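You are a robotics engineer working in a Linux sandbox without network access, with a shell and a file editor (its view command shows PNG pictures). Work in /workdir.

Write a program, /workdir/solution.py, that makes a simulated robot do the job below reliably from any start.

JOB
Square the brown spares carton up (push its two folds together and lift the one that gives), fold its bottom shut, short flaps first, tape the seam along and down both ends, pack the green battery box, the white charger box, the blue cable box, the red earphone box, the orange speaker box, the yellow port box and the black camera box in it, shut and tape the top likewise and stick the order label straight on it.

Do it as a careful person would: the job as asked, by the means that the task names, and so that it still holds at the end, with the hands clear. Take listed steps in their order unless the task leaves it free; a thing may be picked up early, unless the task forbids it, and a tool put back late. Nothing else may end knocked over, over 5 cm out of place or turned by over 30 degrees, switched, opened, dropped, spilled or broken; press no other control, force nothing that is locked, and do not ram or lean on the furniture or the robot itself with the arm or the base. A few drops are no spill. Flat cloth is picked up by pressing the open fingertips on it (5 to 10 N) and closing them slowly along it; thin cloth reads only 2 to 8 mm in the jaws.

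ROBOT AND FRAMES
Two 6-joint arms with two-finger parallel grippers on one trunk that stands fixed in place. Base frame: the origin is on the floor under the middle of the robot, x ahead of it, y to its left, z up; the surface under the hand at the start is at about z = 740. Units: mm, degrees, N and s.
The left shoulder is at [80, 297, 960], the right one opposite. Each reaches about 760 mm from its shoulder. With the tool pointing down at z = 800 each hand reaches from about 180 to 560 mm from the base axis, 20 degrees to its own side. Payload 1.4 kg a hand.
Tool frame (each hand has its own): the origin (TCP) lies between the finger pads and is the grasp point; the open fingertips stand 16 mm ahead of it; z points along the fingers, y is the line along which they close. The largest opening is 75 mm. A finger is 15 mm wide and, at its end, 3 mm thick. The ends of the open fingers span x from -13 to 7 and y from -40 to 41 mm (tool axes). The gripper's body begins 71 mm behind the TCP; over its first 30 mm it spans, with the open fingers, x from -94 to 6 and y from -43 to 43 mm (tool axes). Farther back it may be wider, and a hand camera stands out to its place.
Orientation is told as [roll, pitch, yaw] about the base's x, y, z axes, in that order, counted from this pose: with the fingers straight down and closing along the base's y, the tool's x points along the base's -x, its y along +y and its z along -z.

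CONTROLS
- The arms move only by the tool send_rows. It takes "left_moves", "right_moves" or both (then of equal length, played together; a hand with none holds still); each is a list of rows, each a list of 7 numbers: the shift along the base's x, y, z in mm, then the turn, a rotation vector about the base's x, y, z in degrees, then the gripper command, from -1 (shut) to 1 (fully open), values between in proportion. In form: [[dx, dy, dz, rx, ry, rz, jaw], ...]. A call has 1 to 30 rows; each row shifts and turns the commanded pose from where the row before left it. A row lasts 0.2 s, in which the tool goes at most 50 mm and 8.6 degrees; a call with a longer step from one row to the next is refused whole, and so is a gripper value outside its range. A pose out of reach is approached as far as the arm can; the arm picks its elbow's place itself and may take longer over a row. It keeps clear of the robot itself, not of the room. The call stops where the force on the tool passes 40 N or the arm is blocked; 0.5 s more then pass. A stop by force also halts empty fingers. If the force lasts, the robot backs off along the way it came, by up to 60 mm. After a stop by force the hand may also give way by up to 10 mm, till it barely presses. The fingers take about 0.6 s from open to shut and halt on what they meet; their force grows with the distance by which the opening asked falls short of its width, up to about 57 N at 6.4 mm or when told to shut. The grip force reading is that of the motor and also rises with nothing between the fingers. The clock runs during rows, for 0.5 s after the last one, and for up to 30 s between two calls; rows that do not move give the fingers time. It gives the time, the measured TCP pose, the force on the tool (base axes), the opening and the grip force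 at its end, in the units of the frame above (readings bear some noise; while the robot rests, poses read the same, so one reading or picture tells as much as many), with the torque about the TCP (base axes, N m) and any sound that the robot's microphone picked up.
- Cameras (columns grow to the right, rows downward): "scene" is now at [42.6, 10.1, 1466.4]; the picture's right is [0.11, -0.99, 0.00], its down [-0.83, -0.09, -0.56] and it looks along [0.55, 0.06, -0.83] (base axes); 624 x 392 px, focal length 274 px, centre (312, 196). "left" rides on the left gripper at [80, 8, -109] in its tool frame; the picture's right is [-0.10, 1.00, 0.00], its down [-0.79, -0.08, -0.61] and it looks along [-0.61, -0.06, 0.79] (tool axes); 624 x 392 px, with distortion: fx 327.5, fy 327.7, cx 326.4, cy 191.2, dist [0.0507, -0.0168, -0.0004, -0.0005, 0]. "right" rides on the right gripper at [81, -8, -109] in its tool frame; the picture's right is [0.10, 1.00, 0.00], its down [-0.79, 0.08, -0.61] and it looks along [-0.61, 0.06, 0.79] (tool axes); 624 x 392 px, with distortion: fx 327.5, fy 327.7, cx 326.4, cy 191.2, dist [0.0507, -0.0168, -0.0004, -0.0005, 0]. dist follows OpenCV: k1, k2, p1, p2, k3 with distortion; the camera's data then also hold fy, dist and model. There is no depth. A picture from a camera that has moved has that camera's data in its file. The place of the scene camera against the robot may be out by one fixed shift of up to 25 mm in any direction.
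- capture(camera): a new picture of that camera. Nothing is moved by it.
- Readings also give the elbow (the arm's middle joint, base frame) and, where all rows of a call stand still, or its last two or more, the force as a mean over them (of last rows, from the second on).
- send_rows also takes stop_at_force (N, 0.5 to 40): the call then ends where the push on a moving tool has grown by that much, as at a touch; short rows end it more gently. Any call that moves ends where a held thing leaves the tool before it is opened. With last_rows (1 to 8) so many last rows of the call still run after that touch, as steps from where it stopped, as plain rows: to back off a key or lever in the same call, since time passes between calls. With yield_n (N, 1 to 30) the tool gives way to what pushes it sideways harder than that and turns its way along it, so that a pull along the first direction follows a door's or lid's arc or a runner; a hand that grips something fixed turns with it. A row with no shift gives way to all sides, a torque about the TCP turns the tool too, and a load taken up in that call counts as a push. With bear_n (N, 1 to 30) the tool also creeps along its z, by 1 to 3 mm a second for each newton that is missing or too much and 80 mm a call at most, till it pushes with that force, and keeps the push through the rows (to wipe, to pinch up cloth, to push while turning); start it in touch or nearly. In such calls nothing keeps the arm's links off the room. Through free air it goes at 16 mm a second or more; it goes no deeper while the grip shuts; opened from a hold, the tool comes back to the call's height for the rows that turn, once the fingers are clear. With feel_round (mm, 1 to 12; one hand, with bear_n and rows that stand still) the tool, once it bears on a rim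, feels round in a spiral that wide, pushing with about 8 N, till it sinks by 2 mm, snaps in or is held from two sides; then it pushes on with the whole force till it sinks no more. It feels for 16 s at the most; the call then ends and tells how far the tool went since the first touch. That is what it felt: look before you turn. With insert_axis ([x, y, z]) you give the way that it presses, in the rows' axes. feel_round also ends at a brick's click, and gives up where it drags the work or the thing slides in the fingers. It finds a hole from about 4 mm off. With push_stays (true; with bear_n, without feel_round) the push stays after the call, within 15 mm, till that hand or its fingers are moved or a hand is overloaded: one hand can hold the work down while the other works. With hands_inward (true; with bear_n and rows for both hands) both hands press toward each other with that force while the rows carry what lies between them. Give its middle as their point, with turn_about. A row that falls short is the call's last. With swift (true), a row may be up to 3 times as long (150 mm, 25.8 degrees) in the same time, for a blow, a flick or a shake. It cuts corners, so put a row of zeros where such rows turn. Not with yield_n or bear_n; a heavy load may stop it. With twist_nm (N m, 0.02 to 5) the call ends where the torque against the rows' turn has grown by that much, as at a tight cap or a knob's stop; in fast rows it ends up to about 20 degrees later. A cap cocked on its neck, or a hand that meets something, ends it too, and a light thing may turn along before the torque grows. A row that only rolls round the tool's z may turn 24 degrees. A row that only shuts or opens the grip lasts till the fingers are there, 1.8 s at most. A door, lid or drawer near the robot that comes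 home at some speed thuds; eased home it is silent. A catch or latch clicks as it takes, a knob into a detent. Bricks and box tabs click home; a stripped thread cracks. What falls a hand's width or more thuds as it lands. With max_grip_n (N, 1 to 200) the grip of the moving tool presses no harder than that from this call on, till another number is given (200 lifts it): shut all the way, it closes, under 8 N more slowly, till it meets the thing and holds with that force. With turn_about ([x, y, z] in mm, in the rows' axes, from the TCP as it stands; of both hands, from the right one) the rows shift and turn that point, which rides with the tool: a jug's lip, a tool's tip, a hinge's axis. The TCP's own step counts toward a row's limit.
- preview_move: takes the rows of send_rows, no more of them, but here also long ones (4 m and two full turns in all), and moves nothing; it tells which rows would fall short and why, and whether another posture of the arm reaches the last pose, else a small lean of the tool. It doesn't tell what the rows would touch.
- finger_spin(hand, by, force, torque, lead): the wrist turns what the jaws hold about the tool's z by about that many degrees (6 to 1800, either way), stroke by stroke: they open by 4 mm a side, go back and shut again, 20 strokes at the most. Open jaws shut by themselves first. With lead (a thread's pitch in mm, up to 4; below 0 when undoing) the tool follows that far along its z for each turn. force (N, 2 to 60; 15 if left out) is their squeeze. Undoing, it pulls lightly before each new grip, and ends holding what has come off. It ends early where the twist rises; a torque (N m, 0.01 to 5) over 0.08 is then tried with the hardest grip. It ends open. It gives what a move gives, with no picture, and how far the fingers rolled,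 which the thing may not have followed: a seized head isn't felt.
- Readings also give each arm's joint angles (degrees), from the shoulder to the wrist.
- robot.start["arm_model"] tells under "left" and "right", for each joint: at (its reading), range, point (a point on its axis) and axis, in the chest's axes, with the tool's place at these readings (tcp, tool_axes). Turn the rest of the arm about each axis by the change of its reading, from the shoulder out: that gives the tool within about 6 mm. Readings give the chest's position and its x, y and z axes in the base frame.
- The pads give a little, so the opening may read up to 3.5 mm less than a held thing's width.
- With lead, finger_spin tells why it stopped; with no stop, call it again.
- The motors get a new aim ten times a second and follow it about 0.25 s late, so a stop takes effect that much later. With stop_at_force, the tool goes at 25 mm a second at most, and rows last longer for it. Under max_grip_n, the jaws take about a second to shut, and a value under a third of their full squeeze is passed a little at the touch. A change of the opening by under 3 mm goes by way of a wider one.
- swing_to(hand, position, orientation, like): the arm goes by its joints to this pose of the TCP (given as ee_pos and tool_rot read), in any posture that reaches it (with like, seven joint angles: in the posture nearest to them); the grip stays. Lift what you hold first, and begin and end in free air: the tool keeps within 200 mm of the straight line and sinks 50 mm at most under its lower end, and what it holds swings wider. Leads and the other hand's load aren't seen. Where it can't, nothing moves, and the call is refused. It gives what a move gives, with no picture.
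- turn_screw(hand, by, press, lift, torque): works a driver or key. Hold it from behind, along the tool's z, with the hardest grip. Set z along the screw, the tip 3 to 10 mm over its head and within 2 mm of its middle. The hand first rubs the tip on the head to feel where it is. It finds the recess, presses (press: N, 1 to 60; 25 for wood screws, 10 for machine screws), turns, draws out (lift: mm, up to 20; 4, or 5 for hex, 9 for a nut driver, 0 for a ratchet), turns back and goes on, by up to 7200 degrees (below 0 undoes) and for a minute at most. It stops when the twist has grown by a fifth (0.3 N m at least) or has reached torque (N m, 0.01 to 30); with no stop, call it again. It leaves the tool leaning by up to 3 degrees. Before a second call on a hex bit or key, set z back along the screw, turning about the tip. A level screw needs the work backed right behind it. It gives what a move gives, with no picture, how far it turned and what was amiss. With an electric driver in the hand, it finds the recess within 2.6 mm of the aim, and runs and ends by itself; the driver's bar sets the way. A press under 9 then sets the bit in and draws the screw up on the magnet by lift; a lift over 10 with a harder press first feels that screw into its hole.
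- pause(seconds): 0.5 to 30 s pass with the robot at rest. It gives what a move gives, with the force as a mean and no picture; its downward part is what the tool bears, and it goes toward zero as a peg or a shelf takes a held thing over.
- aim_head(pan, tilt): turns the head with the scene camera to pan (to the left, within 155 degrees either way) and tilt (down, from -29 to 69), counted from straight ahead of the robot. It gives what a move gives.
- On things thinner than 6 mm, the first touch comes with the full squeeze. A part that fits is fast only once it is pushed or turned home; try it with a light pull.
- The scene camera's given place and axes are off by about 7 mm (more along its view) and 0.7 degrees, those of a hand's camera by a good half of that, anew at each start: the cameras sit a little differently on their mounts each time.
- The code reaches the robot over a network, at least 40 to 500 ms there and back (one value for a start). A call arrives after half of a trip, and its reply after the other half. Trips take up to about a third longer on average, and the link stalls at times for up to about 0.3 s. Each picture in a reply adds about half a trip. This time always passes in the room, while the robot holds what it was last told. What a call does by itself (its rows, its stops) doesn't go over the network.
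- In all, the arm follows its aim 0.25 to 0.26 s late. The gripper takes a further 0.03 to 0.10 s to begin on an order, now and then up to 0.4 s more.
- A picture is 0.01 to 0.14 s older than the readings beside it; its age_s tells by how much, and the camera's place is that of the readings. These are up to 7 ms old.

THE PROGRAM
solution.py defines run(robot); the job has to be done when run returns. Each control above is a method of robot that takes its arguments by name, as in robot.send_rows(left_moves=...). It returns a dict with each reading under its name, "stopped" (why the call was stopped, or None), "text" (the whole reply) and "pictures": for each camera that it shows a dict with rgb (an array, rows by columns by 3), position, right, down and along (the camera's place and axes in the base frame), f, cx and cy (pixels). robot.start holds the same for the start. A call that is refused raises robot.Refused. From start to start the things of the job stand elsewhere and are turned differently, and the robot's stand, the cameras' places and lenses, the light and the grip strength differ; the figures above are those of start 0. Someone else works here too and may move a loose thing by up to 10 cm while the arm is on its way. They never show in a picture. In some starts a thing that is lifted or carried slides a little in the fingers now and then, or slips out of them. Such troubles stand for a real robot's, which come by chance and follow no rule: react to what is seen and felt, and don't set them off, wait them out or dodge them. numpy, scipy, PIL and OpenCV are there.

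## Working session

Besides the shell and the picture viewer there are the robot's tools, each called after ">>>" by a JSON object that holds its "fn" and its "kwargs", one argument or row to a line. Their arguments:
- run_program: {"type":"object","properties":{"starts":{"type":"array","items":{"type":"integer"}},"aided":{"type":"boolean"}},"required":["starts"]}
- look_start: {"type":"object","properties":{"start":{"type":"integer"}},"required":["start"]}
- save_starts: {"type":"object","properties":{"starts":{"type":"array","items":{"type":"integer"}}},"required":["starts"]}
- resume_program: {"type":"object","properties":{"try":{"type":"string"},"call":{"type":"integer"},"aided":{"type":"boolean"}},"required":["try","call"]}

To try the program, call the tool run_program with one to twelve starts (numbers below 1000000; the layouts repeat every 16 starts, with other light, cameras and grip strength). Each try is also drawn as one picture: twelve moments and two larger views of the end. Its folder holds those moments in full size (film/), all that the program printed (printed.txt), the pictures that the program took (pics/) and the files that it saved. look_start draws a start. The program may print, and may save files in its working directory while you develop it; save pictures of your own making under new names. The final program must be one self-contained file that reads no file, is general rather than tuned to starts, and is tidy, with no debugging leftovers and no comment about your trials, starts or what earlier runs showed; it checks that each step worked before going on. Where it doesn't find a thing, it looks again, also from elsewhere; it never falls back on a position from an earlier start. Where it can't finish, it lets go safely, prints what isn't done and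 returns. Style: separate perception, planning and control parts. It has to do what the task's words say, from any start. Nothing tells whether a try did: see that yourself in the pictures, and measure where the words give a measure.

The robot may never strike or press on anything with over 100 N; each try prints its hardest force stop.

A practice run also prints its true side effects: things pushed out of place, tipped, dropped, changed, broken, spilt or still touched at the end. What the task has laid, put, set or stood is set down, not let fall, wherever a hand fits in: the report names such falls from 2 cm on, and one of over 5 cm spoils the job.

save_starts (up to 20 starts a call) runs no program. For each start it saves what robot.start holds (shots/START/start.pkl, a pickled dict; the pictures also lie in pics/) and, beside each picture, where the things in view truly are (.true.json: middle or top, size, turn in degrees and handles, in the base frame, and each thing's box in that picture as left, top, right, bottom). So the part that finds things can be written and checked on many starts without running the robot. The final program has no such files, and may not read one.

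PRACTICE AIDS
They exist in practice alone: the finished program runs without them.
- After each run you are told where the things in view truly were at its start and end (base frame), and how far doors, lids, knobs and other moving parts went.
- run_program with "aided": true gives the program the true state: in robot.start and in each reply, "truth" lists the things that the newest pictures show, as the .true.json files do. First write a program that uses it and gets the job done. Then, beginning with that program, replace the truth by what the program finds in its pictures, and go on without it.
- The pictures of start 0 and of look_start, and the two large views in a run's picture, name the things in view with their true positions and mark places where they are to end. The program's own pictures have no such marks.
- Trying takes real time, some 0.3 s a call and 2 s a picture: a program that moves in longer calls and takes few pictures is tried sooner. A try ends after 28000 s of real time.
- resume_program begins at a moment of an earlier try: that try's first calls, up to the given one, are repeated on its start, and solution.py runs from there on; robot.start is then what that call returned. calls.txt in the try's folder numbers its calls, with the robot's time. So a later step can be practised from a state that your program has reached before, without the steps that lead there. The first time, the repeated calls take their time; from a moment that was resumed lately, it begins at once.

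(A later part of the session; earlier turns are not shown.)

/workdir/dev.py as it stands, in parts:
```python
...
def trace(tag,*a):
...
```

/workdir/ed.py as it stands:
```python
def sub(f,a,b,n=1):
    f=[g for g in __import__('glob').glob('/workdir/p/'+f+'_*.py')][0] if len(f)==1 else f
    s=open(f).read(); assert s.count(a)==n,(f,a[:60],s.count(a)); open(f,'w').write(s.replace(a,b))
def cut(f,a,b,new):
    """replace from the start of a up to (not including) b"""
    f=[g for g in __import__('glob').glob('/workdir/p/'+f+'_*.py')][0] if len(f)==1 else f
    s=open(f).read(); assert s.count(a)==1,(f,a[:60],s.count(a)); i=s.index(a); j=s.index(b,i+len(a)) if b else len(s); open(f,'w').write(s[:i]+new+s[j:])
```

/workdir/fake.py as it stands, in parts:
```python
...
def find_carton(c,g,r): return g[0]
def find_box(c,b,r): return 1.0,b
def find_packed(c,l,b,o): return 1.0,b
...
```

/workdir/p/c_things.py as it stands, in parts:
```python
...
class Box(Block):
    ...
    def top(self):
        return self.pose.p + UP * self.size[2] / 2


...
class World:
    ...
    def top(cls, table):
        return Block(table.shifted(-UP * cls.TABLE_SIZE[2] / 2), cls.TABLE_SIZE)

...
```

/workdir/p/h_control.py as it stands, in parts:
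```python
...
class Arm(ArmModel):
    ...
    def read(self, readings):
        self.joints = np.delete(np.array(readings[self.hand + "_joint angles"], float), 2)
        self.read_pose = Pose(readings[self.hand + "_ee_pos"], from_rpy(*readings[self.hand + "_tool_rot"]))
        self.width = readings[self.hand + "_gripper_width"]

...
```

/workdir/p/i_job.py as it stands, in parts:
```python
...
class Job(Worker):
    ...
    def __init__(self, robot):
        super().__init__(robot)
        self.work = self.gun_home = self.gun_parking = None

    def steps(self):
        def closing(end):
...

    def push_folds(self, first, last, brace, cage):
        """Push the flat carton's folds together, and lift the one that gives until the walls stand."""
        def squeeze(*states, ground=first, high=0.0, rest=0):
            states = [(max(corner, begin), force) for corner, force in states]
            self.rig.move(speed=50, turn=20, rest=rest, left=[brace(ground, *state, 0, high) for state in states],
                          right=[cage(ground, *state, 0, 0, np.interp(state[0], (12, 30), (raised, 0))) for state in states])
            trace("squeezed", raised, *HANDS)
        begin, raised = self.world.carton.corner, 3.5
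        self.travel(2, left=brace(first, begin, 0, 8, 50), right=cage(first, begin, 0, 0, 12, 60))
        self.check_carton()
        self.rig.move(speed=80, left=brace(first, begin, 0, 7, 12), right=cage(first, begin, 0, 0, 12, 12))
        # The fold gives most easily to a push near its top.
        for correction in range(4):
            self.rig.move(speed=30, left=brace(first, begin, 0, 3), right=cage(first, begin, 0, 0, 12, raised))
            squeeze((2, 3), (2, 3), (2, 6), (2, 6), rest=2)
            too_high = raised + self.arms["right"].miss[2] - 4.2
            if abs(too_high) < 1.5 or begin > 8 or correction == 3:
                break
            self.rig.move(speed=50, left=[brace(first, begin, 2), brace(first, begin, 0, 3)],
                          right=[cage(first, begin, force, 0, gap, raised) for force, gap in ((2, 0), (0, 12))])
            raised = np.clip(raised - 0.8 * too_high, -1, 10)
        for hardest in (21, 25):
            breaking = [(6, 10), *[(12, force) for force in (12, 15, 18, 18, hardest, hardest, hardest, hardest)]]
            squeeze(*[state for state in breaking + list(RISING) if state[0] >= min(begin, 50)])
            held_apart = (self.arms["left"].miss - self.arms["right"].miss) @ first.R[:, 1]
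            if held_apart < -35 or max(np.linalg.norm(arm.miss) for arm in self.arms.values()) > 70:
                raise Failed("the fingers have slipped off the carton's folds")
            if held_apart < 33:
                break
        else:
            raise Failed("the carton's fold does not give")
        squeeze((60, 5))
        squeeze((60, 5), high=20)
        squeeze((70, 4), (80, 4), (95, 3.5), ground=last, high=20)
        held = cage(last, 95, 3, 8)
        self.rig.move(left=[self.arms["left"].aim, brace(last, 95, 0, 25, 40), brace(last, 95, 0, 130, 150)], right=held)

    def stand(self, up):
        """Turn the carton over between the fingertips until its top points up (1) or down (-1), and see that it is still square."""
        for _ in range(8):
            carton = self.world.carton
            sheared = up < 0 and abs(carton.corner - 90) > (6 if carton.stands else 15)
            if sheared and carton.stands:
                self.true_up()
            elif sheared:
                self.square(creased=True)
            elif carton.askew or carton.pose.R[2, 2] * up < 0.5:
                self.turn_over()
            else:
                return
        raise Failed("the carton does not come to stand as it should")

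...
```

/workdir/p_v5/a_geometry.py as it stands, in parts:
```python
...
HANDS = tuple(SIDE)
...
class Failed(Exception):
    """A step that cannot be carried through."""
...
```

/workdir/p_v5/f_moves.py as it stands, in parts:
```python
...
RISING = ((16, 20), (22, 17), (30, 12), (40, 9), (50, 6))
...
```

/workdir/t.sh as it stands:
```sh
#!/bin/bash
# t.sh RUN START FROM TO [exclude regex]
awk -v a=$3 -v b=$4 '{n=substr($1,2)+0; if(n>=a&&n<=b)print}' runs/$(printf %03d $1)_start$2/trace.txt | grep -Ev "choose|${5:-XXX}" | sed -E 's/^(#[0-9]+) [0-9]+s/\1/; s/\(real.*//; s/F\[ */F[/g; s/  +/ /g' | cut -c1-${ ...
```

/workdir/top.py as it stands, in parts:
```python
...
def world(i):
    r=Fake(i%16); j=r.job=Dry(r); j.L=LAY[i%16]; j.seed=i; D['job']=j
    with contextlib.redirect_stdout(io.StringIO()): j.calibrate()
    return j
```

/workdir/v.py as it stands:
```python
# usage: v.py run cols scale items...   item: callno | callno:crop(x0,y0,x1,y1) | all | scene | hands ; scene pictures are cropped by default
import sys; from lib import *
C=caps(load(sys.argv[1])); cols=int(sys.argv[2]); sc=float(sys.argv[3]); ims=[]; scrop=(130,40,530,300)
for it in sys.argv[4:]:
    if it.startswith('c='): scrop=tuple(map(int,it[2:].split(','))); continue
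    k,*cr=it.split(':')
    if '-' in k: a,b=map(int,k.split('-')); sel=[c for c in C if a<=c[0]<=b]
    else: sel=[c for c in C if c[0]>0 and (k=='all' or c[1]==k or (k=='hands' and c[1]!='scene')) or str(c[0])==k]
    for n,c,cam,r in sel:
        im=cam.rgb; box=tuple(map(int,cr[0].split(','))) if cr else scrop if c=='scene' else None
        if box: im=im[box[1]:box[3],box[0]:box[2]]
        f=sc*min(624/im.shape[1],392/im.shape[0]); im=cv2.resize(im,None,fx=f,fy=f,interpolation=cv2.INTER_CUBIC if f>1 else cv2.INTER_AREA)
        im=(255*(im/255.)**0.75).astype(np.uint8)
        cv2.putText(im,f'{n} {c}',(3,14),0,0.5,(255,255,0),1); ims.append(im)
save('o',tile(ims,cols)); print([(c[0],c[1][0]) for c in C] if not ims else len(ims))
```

```bash
cd /workdir && sed -i 's/^def find_box(c,b,r): return 1.0,b/def find_near_box(c,w,b,r): return 1.0,b/' fake.py && grep -n "find_box" fake.py; (OMP_NUM_THREADS=1 timeout 560 python3 fake.py 0:32 'WARN|failed|CRASH|Stopped|route' | cut -c1-160 | head -50 > fake.out &) ; sed -n 92,125p dev.py; cat mk.py
```

```text
        if i>LAST: raise Enough()
        say('== %d'%i,name,'(real %d cpu %d)'%(time.time()-D['t0'],time.process_time())); return False
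    if tag=='stroke':
        lid=a[0]; A=D['job'].arms
        say(tag,a[1],*['%s%s F%s'%(h[0],fmt(lid.inv()(A[h].pose(A[h].aim.at))),lid.R.T@A[h].push()) for h in HANDS[::-1]]); tag=a[1]
    elif tag=='failed' and not isinstance(a[0],Failed): say('failed CRASH',traceback.format_exc(limit=-2)[-500:],loud=True)
    else: say(tag,*[fmt(o,tag) for o in a])
    if tag in SNAP and D['job']:
        for c in SNAP[tag]: D['job'].look(c)
        t=true_carton(D['T'])
        if t: say('   snap %s h%d Z%s a%d %s'%(fmt(t.pose.p+D['gauge']),t.lid.yaw,fmt(t.pose.R[:,2]*57),t.corner,t.named))
_look=Worker.look
def look(self,name):
    c=_look(self,name); _put('camera',{'name':name,'pose':freeze(c.pose),'tint':c.tint,'free':cv2.imencode('.png',np.uint8(c.free))[1]},{}); return c
Worker.look=look
def run(robot):
    D['f']=open('log.pkl','wb'); D['out']=open('trace.txt','w'); D['t0']=time.time(); _dog(); robot=Logged(robot)
    if 'STATE' in globals(): S=pickle.loads(STATE); job=revive(S['job'],robot); D['gauge']=S['gauge']
    else: job=Job(robot)
    try: job.run()
    except Enough:
        try:
            if 'after' in globals(): after(job)
        except Exception as e: say(repr(e),loud=True)
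    except BaseException: say(traceback.format_exc()[-900:],loud=True)
    say('end real %d cpu %d'%(time.time()-D['t0'],time.process_time()),loud=True)
# mk.py final | mk.py [last=N] [from=RUN:STEP] [snap=tag:cam+cam,...] [extra=file] [skip=a,b]
import sys,glob,re,pickle,os
from lib import load
A=dict(a.split('=',1) if '=' in a else (a,1) for a in sys.argv[1:])
s=''.join(open(f).read() for f in sorted(glob.glob('/workdir/p/[a-z]_*.py')))
if 'final' in A:
    s=''.join(l for l in s.splitlines(True) if not re.search(r'(?<![\w.])trace\(',l))
else:
    first=0
    if 'from' in A:
        run,first=A['from'].split(':'); first=int(first)
        n,kw=[(n,kw) for n,fn,kw,r in load(run,False) if fn=='state' and kw['step']==first][0]
        s+='\nN0=%d\nSTATE=%r\n'%(n,pickle.dumps(kw)); print('resume at call',n)
    snap={k:v.split('+') for k,v in (e.split(':') for e in A['snap'].split(','))} if 'snap' in A else {}
    s+='\nFIRST=%d;LAST=%s;SNAP=%r;SKIP=(%s);LIMIT=%s\n'%(first,A.get('last',99),snap,A.get('skip','-1')+',',A.get('limit',3600))+open('/workdir/dev.py').read()
    if 'extra' in A: s+=open(A['extra']).read()
compile(s,'solution.py','exec'); open('/workdir/solution.py','w').write(s); os.system('date')
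```

```bash
cd /workdir && python3 - <<'E'
import re,textwrap
s=open('p/i_job.py').read(); i=s.index('    def push_folds'); j=s.index('    def stand(')
f=textwrap.dedent(s[i:j])
f=f.replace("""        squeeze(*[state for state in breaking + list(RISING) if state[0] >= min(begin, 50)])
""","""        trace("brk", *HANDS)
        for state in breaking[:7] + list(RISING[:2]):
            squeeze(state); trace("brk", state)
""")
open('x_sq.py','w').write('\n'+f+'\nJob.push_folds=push_folds\nJob.TRIES=1\n')
E
python3 mk.py from=079_91:3 last=3 snap=brk:right+left extra=x_sq.py limit=900
```

```text
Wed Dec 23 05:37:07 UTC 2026
resume at call 64
```

>>> {"fn": "resume_program", "kwargs": {
  "try": "079_start91",
  "call": 64,
  "aided": true
}}

```text
start 91: the program ran to its end; ended at 212 s after 52 calls; force stops 0; side effects: none; picture: runs/080_start91/film.png
truly, at the start (base frame, mm): brown spares carton middle [443.0, 59.0, 742.0], turned -92.0 degrees; green battery box middle [350.0, 286.0, 749.0], turned 46.0 degrees; brown spares carton inside top [399.0, 61.0, 828.0], turned -92.0 degrees; white charger box middle [427.0, 401.0, 757.0], turned -130.0 degrees; blue cable box middle [513.0, 240.0, 752.0], turned 85.0 degrees; red earphone box middle [248.0, 265.0, 754.0], turned -9.0 degrees; orange speaker box middle [539.0, 401.0, 753.0], turned 68.0 degrees; yellow port box middle [291.0, -266.0, 750.0], turned -83.0 degrees; black camera box middle [322.0, 396.0, 751.0], turned -93.0 degrees; order label middle [659.0, -309.0, 815.0], turned -127.0 degrees; brown spares carton back bottom flap middle [343.0, -107.0, 752.0], turned to 0.0 degrees (shut 90.0, open 0.0); brown spares carton front bottom flap middle [349.0, 62.0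, 742.0], turned to 0.0 degrees (shut 90.0, open 0.0); brown spares carton left bottom flap middle [355.0, 97.0, 749.0], turned to 0.0 degrees (shut 90.0, open 0.0); brown spares carton back wall middle [437.0, -111.0, 752.0], turned to 178.0 degrees (shut 90.0, open 0.0); brown spares carton left wall middle [444.0, 94.0, 749.0], turned to 2.0 degrees (shut 90.0, open 0.0); brown spares carton back top flap middle [531.0, -114.0, 752.0], turned to 0.0 degrees (shut 90.0, open 0.0)
truly, at the end (base frame, mm): brown spares carton middle [442.0, 72.0, 742.0], turned -89.0 degrees; green battery box middle [350.0, 286.0, 749.0], turned 46.0 degrees; brown spares carton inside top [397.0, 71.0, 828.0], turned -89.0 degrees; white charger box middle [427.0, 401.0, 757.0], turned -130.0 degrees; blue cable box middle [476.0, 327.0, 752.0], turned 130.0 degrees; red earphone box middle [248.0, 265.0, 754.0], turned -9.0 degrees; orange speaker box middle [539.0, 401.0, 753.0], turned 68.0 degrees; yellow port box middle [446.0, -442.0, 750.0], turned -112.0 degrees; black camera box middle [322.0, 396.0, 751.0], turned -93.0 degrees; order label middle [659.0, -309.0, 815.0], turned -127.0 degrees; red tape gun middle [399.0, -308.0, 769.0], turned 5.0 degrees; brown spares carton right bottom flap middle [356.0, -135.0, 745.0], turned to -0.0 degrees (shut 90.0, open 0.0); brown spares carton left bottom flap middle [351.0, 105.0, 749.0], turned to 0.0 degrees (shut 90.0, open 0.0); brown spares carton back bottom flap middle [352.0, -100.0, 752.0], turned to 0.0 degrees (shut 90.0, open 0.0); brown spares carton front bottom flap middle [348.0, 70.0, 742.0], turned to 0.0 degrees (shut 90.0, open 0.0); brown spares carton left wall middle [441.0, 107.0, 749.0], turned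 to 2.0 degrees (shut 90.0, open 0.0)
truly, parts that move: brown spares carton back bottom flap turns from 90 (shut) to 0 (open) degrees: 0 at the start, 0 to 0 on the way, 0 at the end; brown spares carton front bottom flap turns from 90 (shut) to 0 (open) degrees: 0 at the start, 0 to 0 on the way, 0 at the end; brown spares carton left bottom flap turns from 90 (shut) to 0 (open) degrees: 0 at the start, 0 to 0 on the way, 0 at the end; brown spares carton back wall turns from 90 (shut) to 0 (open) degrees: 178 at the start, 178 to 178 on the way, 178 at the end; brown spares carton left wall turns from 90 (shut) to 0 (open) degrees: 2 at the start, 2 to 2 on the way, 2 at the end; brown spares carton back top flap turns from 90 (shut) to 0 (open) degrees: 0 at the start, 0 to 0 on the way, 0 at the end; brown spares carton left top flap turns from 90 (shut) to 0 (open) degrees: 0 at the start, 0 to 0 on the way, 0 at the end; brown spares carton front top flap turns from 90 (shut) to 0 (open) degrees: 0 at the start, 0 to 0.1 on the way, 0.1 at the end
Drawing back, as the fingers have slipped off the carton's folds.
Stopped at step 4, as the fingers have slipped off the carton's folds.
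#116 211s end real 54 cpu 1
```

```bash
cd /workdir && cat fake.out; W=200 ./t.sh 80 91 0 400 'box|route|brk' | head -40
```

```text
7(7) 7:WARN limit -1 right [-31,19,26,64,69,65]
23(7) 7:WARN limit -0 right [-29,19,27,63,70,66]
#64 == 3 square the carton up 
#67 slid L(miss[-4,-3,2] F[0.3 -0.3 -2.5] w7.5)
#72 carton 3 0.89 0.70 [441,24,747] h-91 Z[1,0,0] a2 f[0,0,0,0] TRUE e[-2,-1,0] r[0,0,1] a2 
#72 squaring (-10) (-20 18) [0,0,0] 9
#74 check 0.79 0.79 [441,24,747] h-91 Z[1,0,0] a2 f[0,0,0,0] TRUE e[-2,-1,0] r[0,0,1] a2 
#77 squeezed 4 L(miss[-2,8,0] F[0.5 -7.9 -3.5] w0.0) R(miss[6,10,4] F[-1.1 3.8 2.6] w48.7)
#80 squeezed 1.00 L(miss[-2,8,0] F[0.4 -7.9 -3.4] w0.0) R(miss[6,10,4] F[-0.9 3.9 2.3] w48.5)
#82 snap [444,35,747] h-91 Z[57,-1,0] a2 
#83 squeezed 1.00 L(miss[-2,9,-1] F[0.3 -11.9 -2.7] w0.0) R(miss[5,8,0] F[-1.9 7.5 4.6] w49.1)
#85 snap [443,35,749] h-91 Z[57,-2,0] a2 
#86 squeezed 1.00 L(miss[-13,-54,12] F[-0.3 0.2 3.6] w0.0) R(miss[4,62,18] F[-1.3 -0.2 3.6] w48.4)
#88 snap [443,-13,747] h-88 Z[57,1,0] a2 
#89 squeezed 1.00 L(miss[-15,-64,17] F[-0.5 -0.9 2.8] w0.0) R(miss[-3,74,21] F[-0.8 0. 4.3] w48.4)
#91 snap [443,-13,747] h-88 Z[57,1,0] a2 
#92 squeezed 1.00 L(miss[-19,-80,23] F[-0.6 -0.4 3.1] w0.0) R(miss[-9,89,26] F[-0.3 0.1 4.6] w48.4)
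#94 snap [443,-13,747] h-88 Z[57,1,0] a2 
#95 squeezed 1.00 L(miss[-19,-82,24] F[-0.6 -0.2 2.4] w0.0) R(miss[-9,91,28] F[-0.1 0. 3.8] w48.4)
#97 snap [443,-13,747] h-88 Z[57,1,0] a2 
#98 squeezed 1.00 L(miss[-24,-95,30] F[-0.6 0.4 3.5] w0.0) R(miss[-12,106,35] F[-0.4 -0.4 4.4] w48.4)
#100 snap [443,-13,747] h-88 Z[57,1,0] a2 
#101 squeezed 1.00 L(miss[-25,-96,31] F[-0.6 0.5 3.3] w0.0) R(miss[-12,107,35] F[-0.3 -0.4 4. ] w48.4)
#103 snap [443,-13,747] h-88 Z[57,1,0] a2 
#104 squeezed 1.00 L(miss[-25,-96,31] F[-0.5 1.4 2.5] w0.0) R(miss[-11,108,38] F[-0.8 -2.3 2.7] w48.4)
#106 snap [443,-13,747] h-88 Z[57,1,0] a2 
#107 squeezed 1.00 L(miss[-23,-90,28] F[-0.3 3.1 2.1] w0.0) R(miss[-15,95,32] F[0.5 -1.6 -0.7] w48.4)
#109 snap [443,-13,747] h-88 Z[57,1,0] a2 
#109 failed the fingers have slipped off the carton's folds
#116 end real 54 cpu 1
```

```bash
cd /workdir && python3 v.py 080_91 2 1.3 81 84 87 82
```

```text
4
```

View /workdir/pics/o.png

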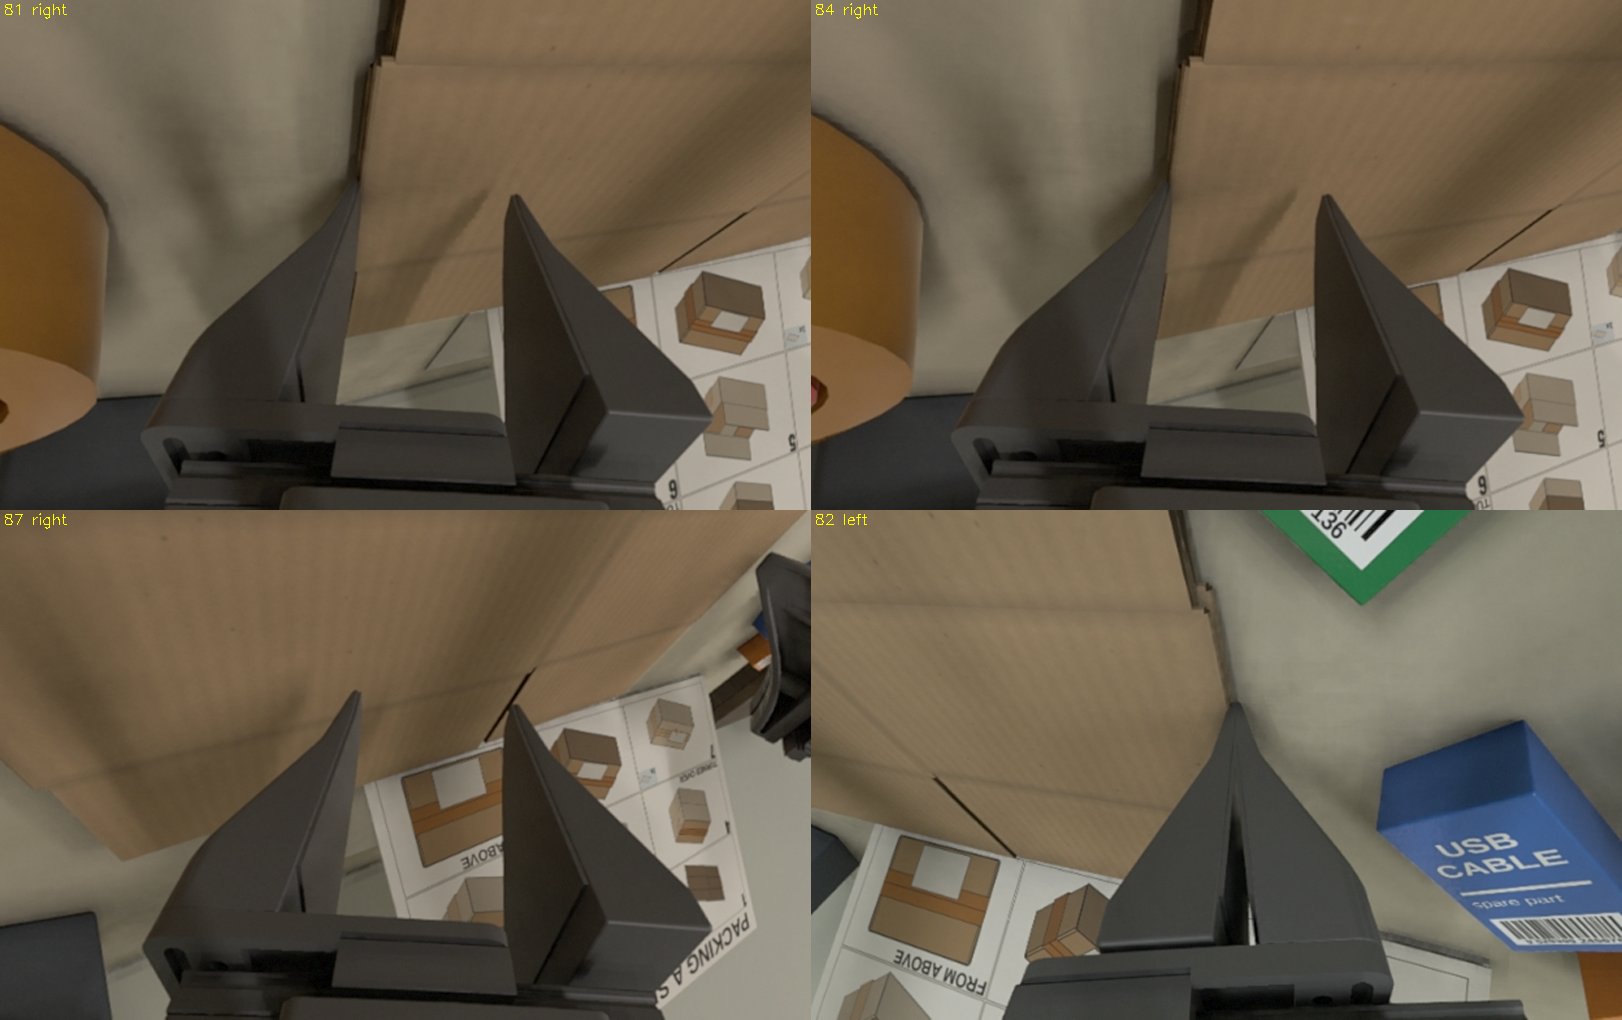

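```bash
cd /workdir; grep -n "CARD\b.*=\|LONG, \|FLAT" p/c_things.py | head -4; for r in runs/07[0-9]_*; do [ -f $r/trace.txt ] || continue; echo -n "${r#runs/}: " | sed 's/_start/_/'; grep -E "squeezed|failed the (fingers have slipped off|carton's fold)" $r/trace.txt | sed -E 's/.*squeezed ([-0-9.]+) +L\(miss\[[-0-9]+,([-0-9]+),.*R\(miss\[[-0-9]+,([-0-9]+),([-0-9]+)\].*/\1,\4|\2,\3/; s/.*failed the (f|c).*/FAIL\1/' | tr '\n' ' ' | cut -c1-110; echo; done | grep "|" | tail -50
```

```text
13:    LONG, WIDE, HIGH, CARD, FLAP, SLOT = 240.0, 170.0, 101.0, 3.5, 85.0, 7.0
14:    LID, FLAT = (HIGH + CARD) / 2, 2.2
76:        short, long = (self.WIDE, self.HIGH / 2 - self.CARD), (self.LONG, self.HIGH / 2)
070_70: 4,5|8,11 -0.11,4|8,11 -0.11,7|8,-7 -0.11,14|8,-2 -0.11,15|18,-1 -0.11,21|5,20 
070_71: 4,0|5,7 4,5|2,7 4,6|2,9 4,7|13,9 4,5|-4,13 
072_72: 4,3|7,8 1.97,1|7,8 1.97,-2|7,-16 1.97,1|7,-18 1.97,2|18,-17 1.97,17|7,18 
072_73: 4,1|7,6 4,5|5,-11 4,10|4,-8 4,11|16,-8 4,18|3,19 
072_74: 4,3|7,9 1.31,4|7,9 1.31,4|7,-11 1.31,7|6,-12 1.31,7|18,-11 1.31,19|6,19 
072_75: 4,5|7,8 0.01,3|7,8 0.01,4|7,-12 0.01,10|6,-10 0.01,10|18,-9 0.01,20|4,18 
072_76: 4,-2|5,5 5,-1|5,6 5,9|4,-10 5,14|4,-6 5,16|15,-4 5,21|4,20 
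072_77: 4,1|2,4 4,8|1,-12 4,12|2,-9 4,14|13,-8 4,19|-1,16 
072_78: 4,1|9,10 4,1|9,-11 4,6|9,-10 4,8|21,-8 4,18|6,21 
072_79: 4,1|9,9 4,3|9,-10 4,7|8,-10 4,8|20,-9 4,19|4,16 
072_80: 4,1|3,3 4,6|2,-14 4,12|2,-10 4,13|14,-8 4,19|5,15 
072_81: 4,-2|4,4 6,-2|4,4 6,0|3,-3 6,3|3,2 6,5|13,4 6,6|4,13 
072_82: 4,5|9,8 -0.27,6|8,8 -1.00,5|8,8 -1.00,3|8,-12 -1.00,10|8,-7 -1.00,11|20,-7 -1.00,19|1,19 
072_83: 4,-4|0,-3 7,-7|1,-2 10,-5|0,-2 10,3|0,-22 10,8|1,-18 10,9|13,-15 10,17|0,16 
073_75: 4,5|8,9 -0.29,5|8,10 -0.29,3|8,-11 -0.29,7|7,-9 -0.29,7|19,-9 -0.29,18|8,17 
073_84: 4,1|4,2 4,6|5,-16 4,9|5,-13 4,10|17,-12 4,18|3,18 
073_85: 4,1|7,8 4,7|6,-11 4,15|6,-4 4,17|17,-3 4,20|1,17 
073_86: 4,4|7,11 0.58,5|8,11 0.58,5|8,-9 0.58,7|7,-10 0.58,10|17,-8 0.58,20|4,18 
073_87: 4,-2|9,10 6,-4|9,11 7,-4|9,10 7,5|6,10 7,4|6,10 7,8|10,10 7,2|-1,9 
073_88: 4,3|6,9 1.39,5|6,8 -0.31,2|6,8 1.33,2|5,7 1.33,0|5,-15 1.33,4|5,-15 1.33,4|17,-14 1.33,19|8,18 
073_89: 4,-1|3,4 5,-2|3,4 6,-3|2,4 6,-1|0,-5 6,4|0,2 6,5|11,3 6,3|0,12 
073_90: 4,3|7,10 1.97,1|7,10 1.97,1|7,-13 1.97,11|7,-6 1.97,12|18,-6 1.97,19|2,19 
073_91: 4,5|6,8 0.33,2|6,9 1.66,2|6,8 1.66,1|6,-13 1.66,5|6,-11 1.66,7|18,-9 1.66,17|3,18 
073_92: 4,-1|3,6 5,-1|3,6 5,7|3,-11 5,13|3,-6 5,15|14,-5 5,20|4,19 
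073_94: 4,0|8,8 4,7|7,-9 4,13|7,-3 4,15|18,-2 4,19|2,20 
073_95: 4,0|9,10 4,1|9,-9 4,6|8,-8 4,8|18,-7 4,19|5,15 
074_100: 4,2|4,2 4,-14|15,-33 4,3|7,-15 4,6|8,-15 4,7|18,-14 4,18|11,17 
074_101: 4,1|8,10 4,6|7,-9 4,12|6,-4 4,15|17,-3 4,20|3,17 
074_102: 4,3|7,9 1.89,4|7,10 1.89,8|-22,27 1.89,9|-15,23 1.89,7|-18,21 1.89,-3|-10,11 4,3|8,11 1.58,3|8,10 1.58,3|7,-11
074_104: 4,0|4,5 4,0|4,-19 4,16|4,-5 4,17|14,-3 4,19|1,17 
074_107: 4,5|8,9 0.06,3|7,9 0.06,3|8,-11 0.06,7|8,-11 0.06,9|19,-10 0.06,20|3,17 
074_84: 4,2|4,1 4,6|5,-15 4,14|6,-7 4,14|17,-7 4,18|3,17 
074_85: 4,0|7,8 4,14|4,14 4,9|3,11 4,15|5,13 4,4|-2,9 
074_91: 4,3|7,8 1.59,4|6,8 1.59,4|-26,31 FAILf 4,3|7,9 1.59,1|7,8 3,0|7,9 3,1|6,-12 3,4|7,-14 3,5|18,-13 3,17|6,16 
074_96: 4,2|3,5 4,3|3,-14 4,10|4,-9 4,10|15,-9 4,19|6,17 
074_97: 4,-3|5,6 7,-5|5,5 9,-6|6,5 9,3|4,-11 9,9|4,-8 9,10|15,-7 9,21|7,18 
074_98: 4,5|8,7 0.03,5|8,7 0.03,2|8,-14 0.03,9|8,-10 0.03,10|20,-8 0.03,19|2,20 
074_99: 4,-4|2,-1 7,-7|2,-1 10,-7|1,0 10,-6|1,-1 10,2|0,-20 10,8|1,-17 10,9|13,-15 10,17|3,14 
079_103: 4,-4|8,8 7,-7|7,8 10,-5|8,8 10,1|7,-13 10,6|6,-11 10,7|20,-10 10,17|2,19 
079_105: 4,0|4,6 4,3|1,-13 4,8|2,-11 4,9|14,-10 4,16|0,19 
079_106: 4,1|7,8 4,4|-25,30 FAILf 4,2|7,9 2,0|7,8 4,-3|7,8 6,-3|7,8 6,7|6,13 6,5|6,13 6,12|6,14 6,5|0,9 
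079_107: 4,5|8,9 0.42,4|8,9 0.42,3|-25,28 FAILf 4,4|8,9 0.97,3|8,9 0.97,3|8,-12 0.97,10|7,-9 0.97,11|19,-8 0.97,20|2,18
079_108: 4,-2|6,7 6,-3|6,7 6,3|6,-12 6,7|5,-11 6,8|17,-11 6,19|7,19 
079_109: 4,0|1,4 4,5|4,-11 4,8|4,-10 4,10|15,-9 4,17|1,15 
079_113: 4,-3|3,4 6,-3|3,3 6,3|1,-2 6,4|1,2 6,6|12,3 6,5|3,13 
079_116: 4,1|5,2 4,5|5,-16 4,10|5,-12 4,11|16,-11 4,18|2,19 
079_117: 4,-1|8,10 4,11|7,13 4,8|6,10 4,16|6,14 4,4|0,10 
079_123: 4,3|6,7 1.47,3|6,7 1.47,4|6,-13 1.47,8|6,-9 1.47,9|18,-9 1.47,19|4,18 
079_84: 4,2|5,1 4,7|5,-15 4,9|5,-15 4,11|17,-11 4,18|4,18 
079_91: 4,3|8,9 1.45,3|8,10 1.45,3|-26,30 FAILf 4,2|7,8 4,3|-25,29 FAILf 4,2|7,9 2,3|7,9 2,2|-24,28 FAILf 4,2|7,9 4,1|
```

```bash
cd /workdir && cat > e1.py <<'E'
from ed import *
sub('i','''        self.work = self.gun_home = self.gun_parking = None
''','''        self.work = self.gun_home = self.gun_parking = None
        self.push_height = 2.7
''')
sub('i','begin, raised = self.world.carton.corner, 3.5','begin, raised = self.world.carton.corner, self.push_height - 1')
sub('i','''        # The fold gives most easily to a push near its top.
''','''        # The higher the fold is pushed, the more easily it gives; but too near its top the finger rides over it.
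''')
sub('i','miss[2] - 4.2','miss[2] - self.push_height')
sub('i','np.clip(raised - 0.8 * too_high, -1, 10)','np.clip(raised - 0.8 * too_high, self.push_height - 5, self.push_height + 6)')
sub('i','for hardest in (21, 25):','for hardest in (21, 25, 28):')
sub('i','''                raise Failed("the fingers have slipped off the carton's folds")
''','''                self.push_height -= 2
                raise Failed("the fingers have slipped off the carton's folds")
''')
sub('i','''            raise Failed("the carton's fold does not give")
''','''            self.push_height += 2.5
            raise Failed("the carton's fold does not give")
''')
E
PYTHONPATH=. python3 e1.py; python3 mk.py limit=2400
```

```text
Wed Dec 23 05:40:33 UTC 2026
```

>>> {"fn": "run_program", "kwargs": {
  "starts": [91,113,123,100,103,110,111,112,114,115,118,122],
  "aided": true
}}

```text
start 91: the program ran to its end; ended at 1133 s after 484 calls; force stops 0; side effects: none; picture: runs/081_start91/film.png
truly, at the start (base frame, mm): brown spares carton middle [443.0, 59.0, 742.0], turned -92.0 degrees; green battery box middle [350.0, 286.0, 749.0], turned 46.0 degrees; brown spares carton inside top [399.0, 61.0, 828.0], turned -92.0 degrees; white charger box middle [427.0, 401.0, 757.0], turned -130.0 degrees; blue cable box middle [513.0, 240.0, 752.0], turned 85.0 degrees; red earphone box middle [248.0, 265.0, 754.0], turned -9.0 degrees; orange speaker box middle [539.0, 401.0, 753.0], turned 68.0 degrees; yellow port box middle [291.0, -266.0, 750.0], turned -83.0 degrees; black camera box middle [322.0, 396.0, 751.0], turned -93.0 degrees; order label middle [659.0, -309.0, 815.0], turned -127.0 degrees; brown spares carton back bottom flap middle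 [343.0, -107.0, 752.0], turned to 0.0 degrees (shut 90.0, open 0.0); brown spares carton front bottom flap middle [349.0, 62.0, 742.0], turned to 0.0 degrees (shut 90.0, open 0.0); brown spares carton left bottom flap middle [355.0, 97.0, 749.0], turned to 0.0 degrees (shut 90.0, open 0.0); brown spares carton back wall middle [437.0, -111.0, 752.0], turned to 178.0 degrees (shut 90.0, open 0.0); brown spares carton left wall middle [444.0, 94.0, 749.0], turned to 2.0 degrees (shut 90.0, open 0.0); brown spares carton back top flap middle [531.0, -114.0, 752.0], turned to 0.0 degrees (shut 90.0, open 0.0)
truly, at the end (base frame, mm): brown spares carton middle [474.0, 79.0, 792.0], turned -36.0 degrees; order label middle [416.0, -42.0, 845.0], turned -126.0 degrees; brown spares carton left top flap middle [362.0, 54.0, 839.0], turned to 90.0 degrees (shut 90.0, open 0.0); red tape gun middle [404.0, -308.0, 769.0], turned 6.0 degrees; brown spares carton left wall middle [326.0, 79.0, 792.0], turned to 88.6 degrees (shut 90.0, open 0.0); brown spares carton back top flap middle [401.0, -29.0, 843.0], turned to 90.2 degrees (shut 90.0, open 0.0); brown spares carton back wall middle [376.0, -64.0, 792.0], turned to 91.4 degrees (shut 90.0, open 0.0); brown spares carton front top flap middle [449.0, 44.0, 843.0], turned to 90.2 degrees (shut 90.0, open 0.0); brown spares carton right top flap middle [488.0, -40.0, 839.0], turned to 90.0 degrees (shut 90.0, open 0.0)
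truly, parts that move: brown spares carton back bottom flap turns from 90 (shut) to 0 (open) degrees: 0 at the start, -1.4 to 90.3 on the way, 90 at the end; brown spares carton front bottom flap turns from 90 (shut) to 0 (open) degrees: 0 at the start, -1.5 to 90.3 on the way, 90 at the end; brown spares carton left bottom flap turns from 90 (shut) to 0 (open) degrees: 0 at the start, 0 to 148.6 on the way, 89.7 at the end; brown spares carton back wall turns from 90 (shut) to 0 (open) degrees: 178 at the start, 45 to 178 on the way, 91.4 at the end; brown spares carton left wall turns from 90 (shut) to 0 (open) degrees: 2 at the start, 2 to 135 on the way, 88.6 at the end; brown spares carton back top flap turns from 90 (shut) to 0 (open) degrees: 0 at the start, -1.5 to 90.3 on the way, 90.2 at the end; brown spares carton left top flap turns from 90 (shut) to 0 (open) degrees: 0 at the start, -1.6 to 145.9 on the way, 90 at the end; brown spares carton front top flap turns from 90 (shut) to 0 (open) degrees: 0 at the start, 0 to 90.3 on the way, 90.2 at the end
The order is packed, taped and labelled.
#484 1132s end real 990 cpu 18

start 113: the program ran to its end; ended at 1112 s after 581 calls; force stops 0; side effects: none; picture: runs/081_start113/film.png
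truly, at the start (base frame, mm): brown spares carton middle [481.0, -13.0, 742.0], turned -78.0 degrees; green battery box middle [421.0, 178.0, 749.0], turned -148.0 degrees; brown spares carton inside top [437.0, -22.0, 828.0], turned -78.0 degrees; white charger box middle [668.0, 93.0, 757.0], turned -106.0 degrees; blue cable box middle [521.0, 216.0, 752.0], turned -36.0 degrees; red earphone box middle [330.0, 151.0, 754.0], turned 172.0 degrees; orange speaker box middle [680.0, 304.0, 753.0], turned 73.0 degrees; yellow port box middle [378.0, -378.0, 750.0], turned -55.0 degrees; black camera box middle [624.0, 223.0, 751.0], turned -133.0 degrees; order label middle [728.0, -431.0, 815.0], turned -120.0 degrees; brown spares carton front bottom flap middle [389.0, -33.0, 742.0], turned to 0.0 degrees (shut 90.0, open 0.0); brown spares carton back bottom flap middle [425.0, -199.0, 752.0], turned to 0.0 degrees (shut 90.0, open 0.0); brown spares carton left bottom flap middle [385.0, 3.0, 749.0], turned to 0.0 degrees (shut 90.0, open 0.0); brown spares carton back wall middle [517.0, -179.0, 752.0], turned to 178.0 degrees (shut 90.0, open 0.0); brown spares carton left wall middle [473.0, 22.0, 749.0], turned to 2.0 degrees (shut 90.0, open 0.0); brown spares carton front top flap middle [572.0, 7.0, 742.0], turned to 0.0 degrees (shut 90.0, open 0.0)
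truly, at the end (base frame, mm): brown spares carton middle [476.0, 56.0, 792.0], turned -30.0 degrees; order label middle [728.0, -431.0, 815.0], turned -120.0 degrees; brown spares carton back top flap middle [415.0, -59.0, 843.0], turned to 90.2 degrees (shut 90.0, open 0.0); brown spares carton left top flap middle [367.0, 19.0, 839.0], turned to 90.0 degrees (shut 90.0, open 0.0); brown spares carton back wall middle [394.0, -97.0, 792.0], turned to 91.3 degrees (shut 90.0, open 0.0); brown spares carton left wall middle [329.0, 40.0, 792.0], turned to 88.7 degrees (shut 90.0, open 0.0); brown spares carton front top flap middle [455.0, 19.0, 843.0], turned to 90.3 degrees (shut 90.0, open 0.0); brown spares carton right top flap middle [503.0, -60.0, 839.0], turned to 90.0 degrees (shut 90.0, open 0.0); red tape gun middle [501.0, -409.0, 769.0], turned 5.0 degrees
truly, parts that move: brown spares carton front bottom flap turns from 90 (shut) to 0 (open) degrees: 0 at the start, -0.2 to 90.3 on the way, 90 at the end; brown spares carton back bottom flap turns from 90 (shut) to 0 (open) degrees: 0 at the start, 0 to 90.3 on the way, 90 at the end; brown spares carton left bottom flap turns from 90 (shut) to 0 (open) degrees: 0 at the start, -0.1 to 147.9 on the way, 89.7 at the end; brown spares carton back wall turns from 90 (shut) to 0 (open) degrees: 178 at the start, 45 to 178 on the way, 91.3 at the end; brown spares carton left wall turns from 90 (shut) to 0 (open) degrees: 2 at the start, 2 to 135 on the way, 88.7 at the end; brown spares carton front top flap turns from 90 (shut) to 0 (open) degrees: 0 at the start, 0 to 90.3 on the way, 90.3 at the end; brown spares carton left top flap turns from 90 (shut) to 0 (open) degrees: 0 at the start, -1.5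 to 145.9 on the way, 90 at the end; brown spares carton back top flap turns from 90 (shut) to 0 (open) degrees: 0 at the start, -1.3 to 90.3 on the way, 90.2 at the end
#73 146s !! stopped in row 17 (right hand): the arm was blocked (hand on something outside); the commanded pose is now the measured one
Drawing back, as stopped in row 17 (right hand): the arm was blocked (hand on something outside); the commanded pose is now the measured one.
Drawing back, as the label is not on its feeder.
Drawing back, as the label is not on its feeder.
Drawing back, as the label is not on its feeder.
Drawing back, as the label is not on its feeder.
Stopped at step 21, as the label is not on its feeder.
Not done: stick the label on.
#581 1111s end real 947 cpu 20

start 123: the program ran to its end; ended at 1126 s after 503 calls; force stops 0; side effects: none; picture: runs/081_start123/film.png
truly, at the start (base frame, mm): brown spares carton middle [443.0, 59.0, 742.0], turned -92.0 degrees; green battery box middle [350.0, 286.0, 749.0], turned 46.0 degrees; brown spares carton inside top [399.0, 61.0, 828.0], turned -92.0 degrees; white charger box middle [427.0, 401.0, 757.0], turned -130.0 degrees; blue cable box middle [513.0, 240.0, 752.0], turned 85.0 degrees; red earphone box middle [248.0, 265.0, 754.0], turned -9.0 degrees; orange speaker box middle [539.0, 401.0, 753.0], turned 68.0 degrees; yellow port box middle [291.0, -266.0, 750.0], turned -83.0 degrees; black camera box middle [322.0, 396.0, 751.0], turned -93.0 degrees; order label middle [659.0, -309.0, 815.0], turned -127.0 degrees; brown spares carton back bottom flap middle [343.0, -107.0, 752.0], turned to 0.0 degrees (shut 90.0, open 0.0); brown spares carton back wall middle [437.0, -111.0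, 752.0], turned to 178.0 degrees (shut 90.0, open 0.0); brown spares carton front bottom flap middle [349.0, 62.0, 742.0], turned to 0.0 degrees (shut 90.0, open 0.0); brown spares carton left bottom flap middle [355.0, 97.0, 749.0], turned to 0.0 degrees (shut 90.0, open 0.0); brown spares carton back top flap middle [531.0, -114.0, 752.0], turned to 0.0 degrees (shut 90.0, open 0.0); brown spares carton left wall middle [444.0, 94.0, 749.0], turned to 2.0 degrees (shut 90.0, open 0.0)
truly, at the end (base frame, mm): brown spares carton middle [473.0, 77.0, 792.0], turned -37.0 degrees; order label middle [412.0, -42.0, 845.0], turned -126.0 degrees; brown spares carton left top flap middle [360.0, 54.0, 839.0], turned to 90.0 degrees (shut 90.0, open 0.0); red tape gun middle [398.0, -310.0, 769.0], turned 6.0 degrees; brown spares carton left wall middle [325.0, 78.0, 792.0], turned to 88.6 degrees (shut 90.0, open 0.0); brown spares carton back top flap middle [399.0, -30.0, 843.0], turned to 90.2 degrees (shut 90.0, open 0.0); brown spares carton back wall middle [373.0, -65.0, 792.0], turned to 91.4 degrees (shut 90.0, open 0.0); brown spares carton front top flap middle [447.0, 42.0, 843.0], turned to 90.2 degrees (shut 90.0, open 0.0); brown spares carton right top flap middle [486.0, -42.0, 839.0], turned to 90.0 degrees (shut 90.0, open 0.0)
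truly, parts that move: brown spares carton back bottom flap turns from 90 (shut) to 0 (open) degrees: 0 at the start, 0 to 90.3 on the way, 90 at the end; brown spares carton back wall turns from 90 (shut) to 0 (open) degrees: 178 at the start, 45 to 178 on the way, 91.4 at the end; brown spares carton front bottom flap turns from 90 (shut) to 0 (open) degrees: 0 at the start, -0.4 to 90.3 on the way, 90 at the end; brown spares carton left bottom flap turns from 90 (shut) to 0 (open) degrees: 0 at the start, 0 to 148 on the way, 89.7 at the end; brown spares carton back top flap turns from 90 (shut) to 0 (open) degrees: 0 at the start, -1.5 to 90.3 on the way, 90.2 at the end; brown spares carton left wall turns from 90 (shut) to 0 (open) degrees: 2 at the start, 2 to 135 on the way, 88.6 at the end; brown spares carton left top flap turns from 90 (shut) to 0 (open) degrees: 0 at the start, -0.6 to 145.9 on the way, 90 at the end; brown spares carton front top flap turns from 90 (shut) to 0 (open) degrees: 0 at the start, 0 to 90.3 on the way, 90.2 at the end
Drawing back, as the left hand has missed its grasp.
The order is packed, taped and labelled.
#503 1125s end real 969 cpu 18

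start 100: the program ran to its end; ended at 1141 s after 493 calls; force stops 0; side effects: none; picture: runs/081_start100/film.png
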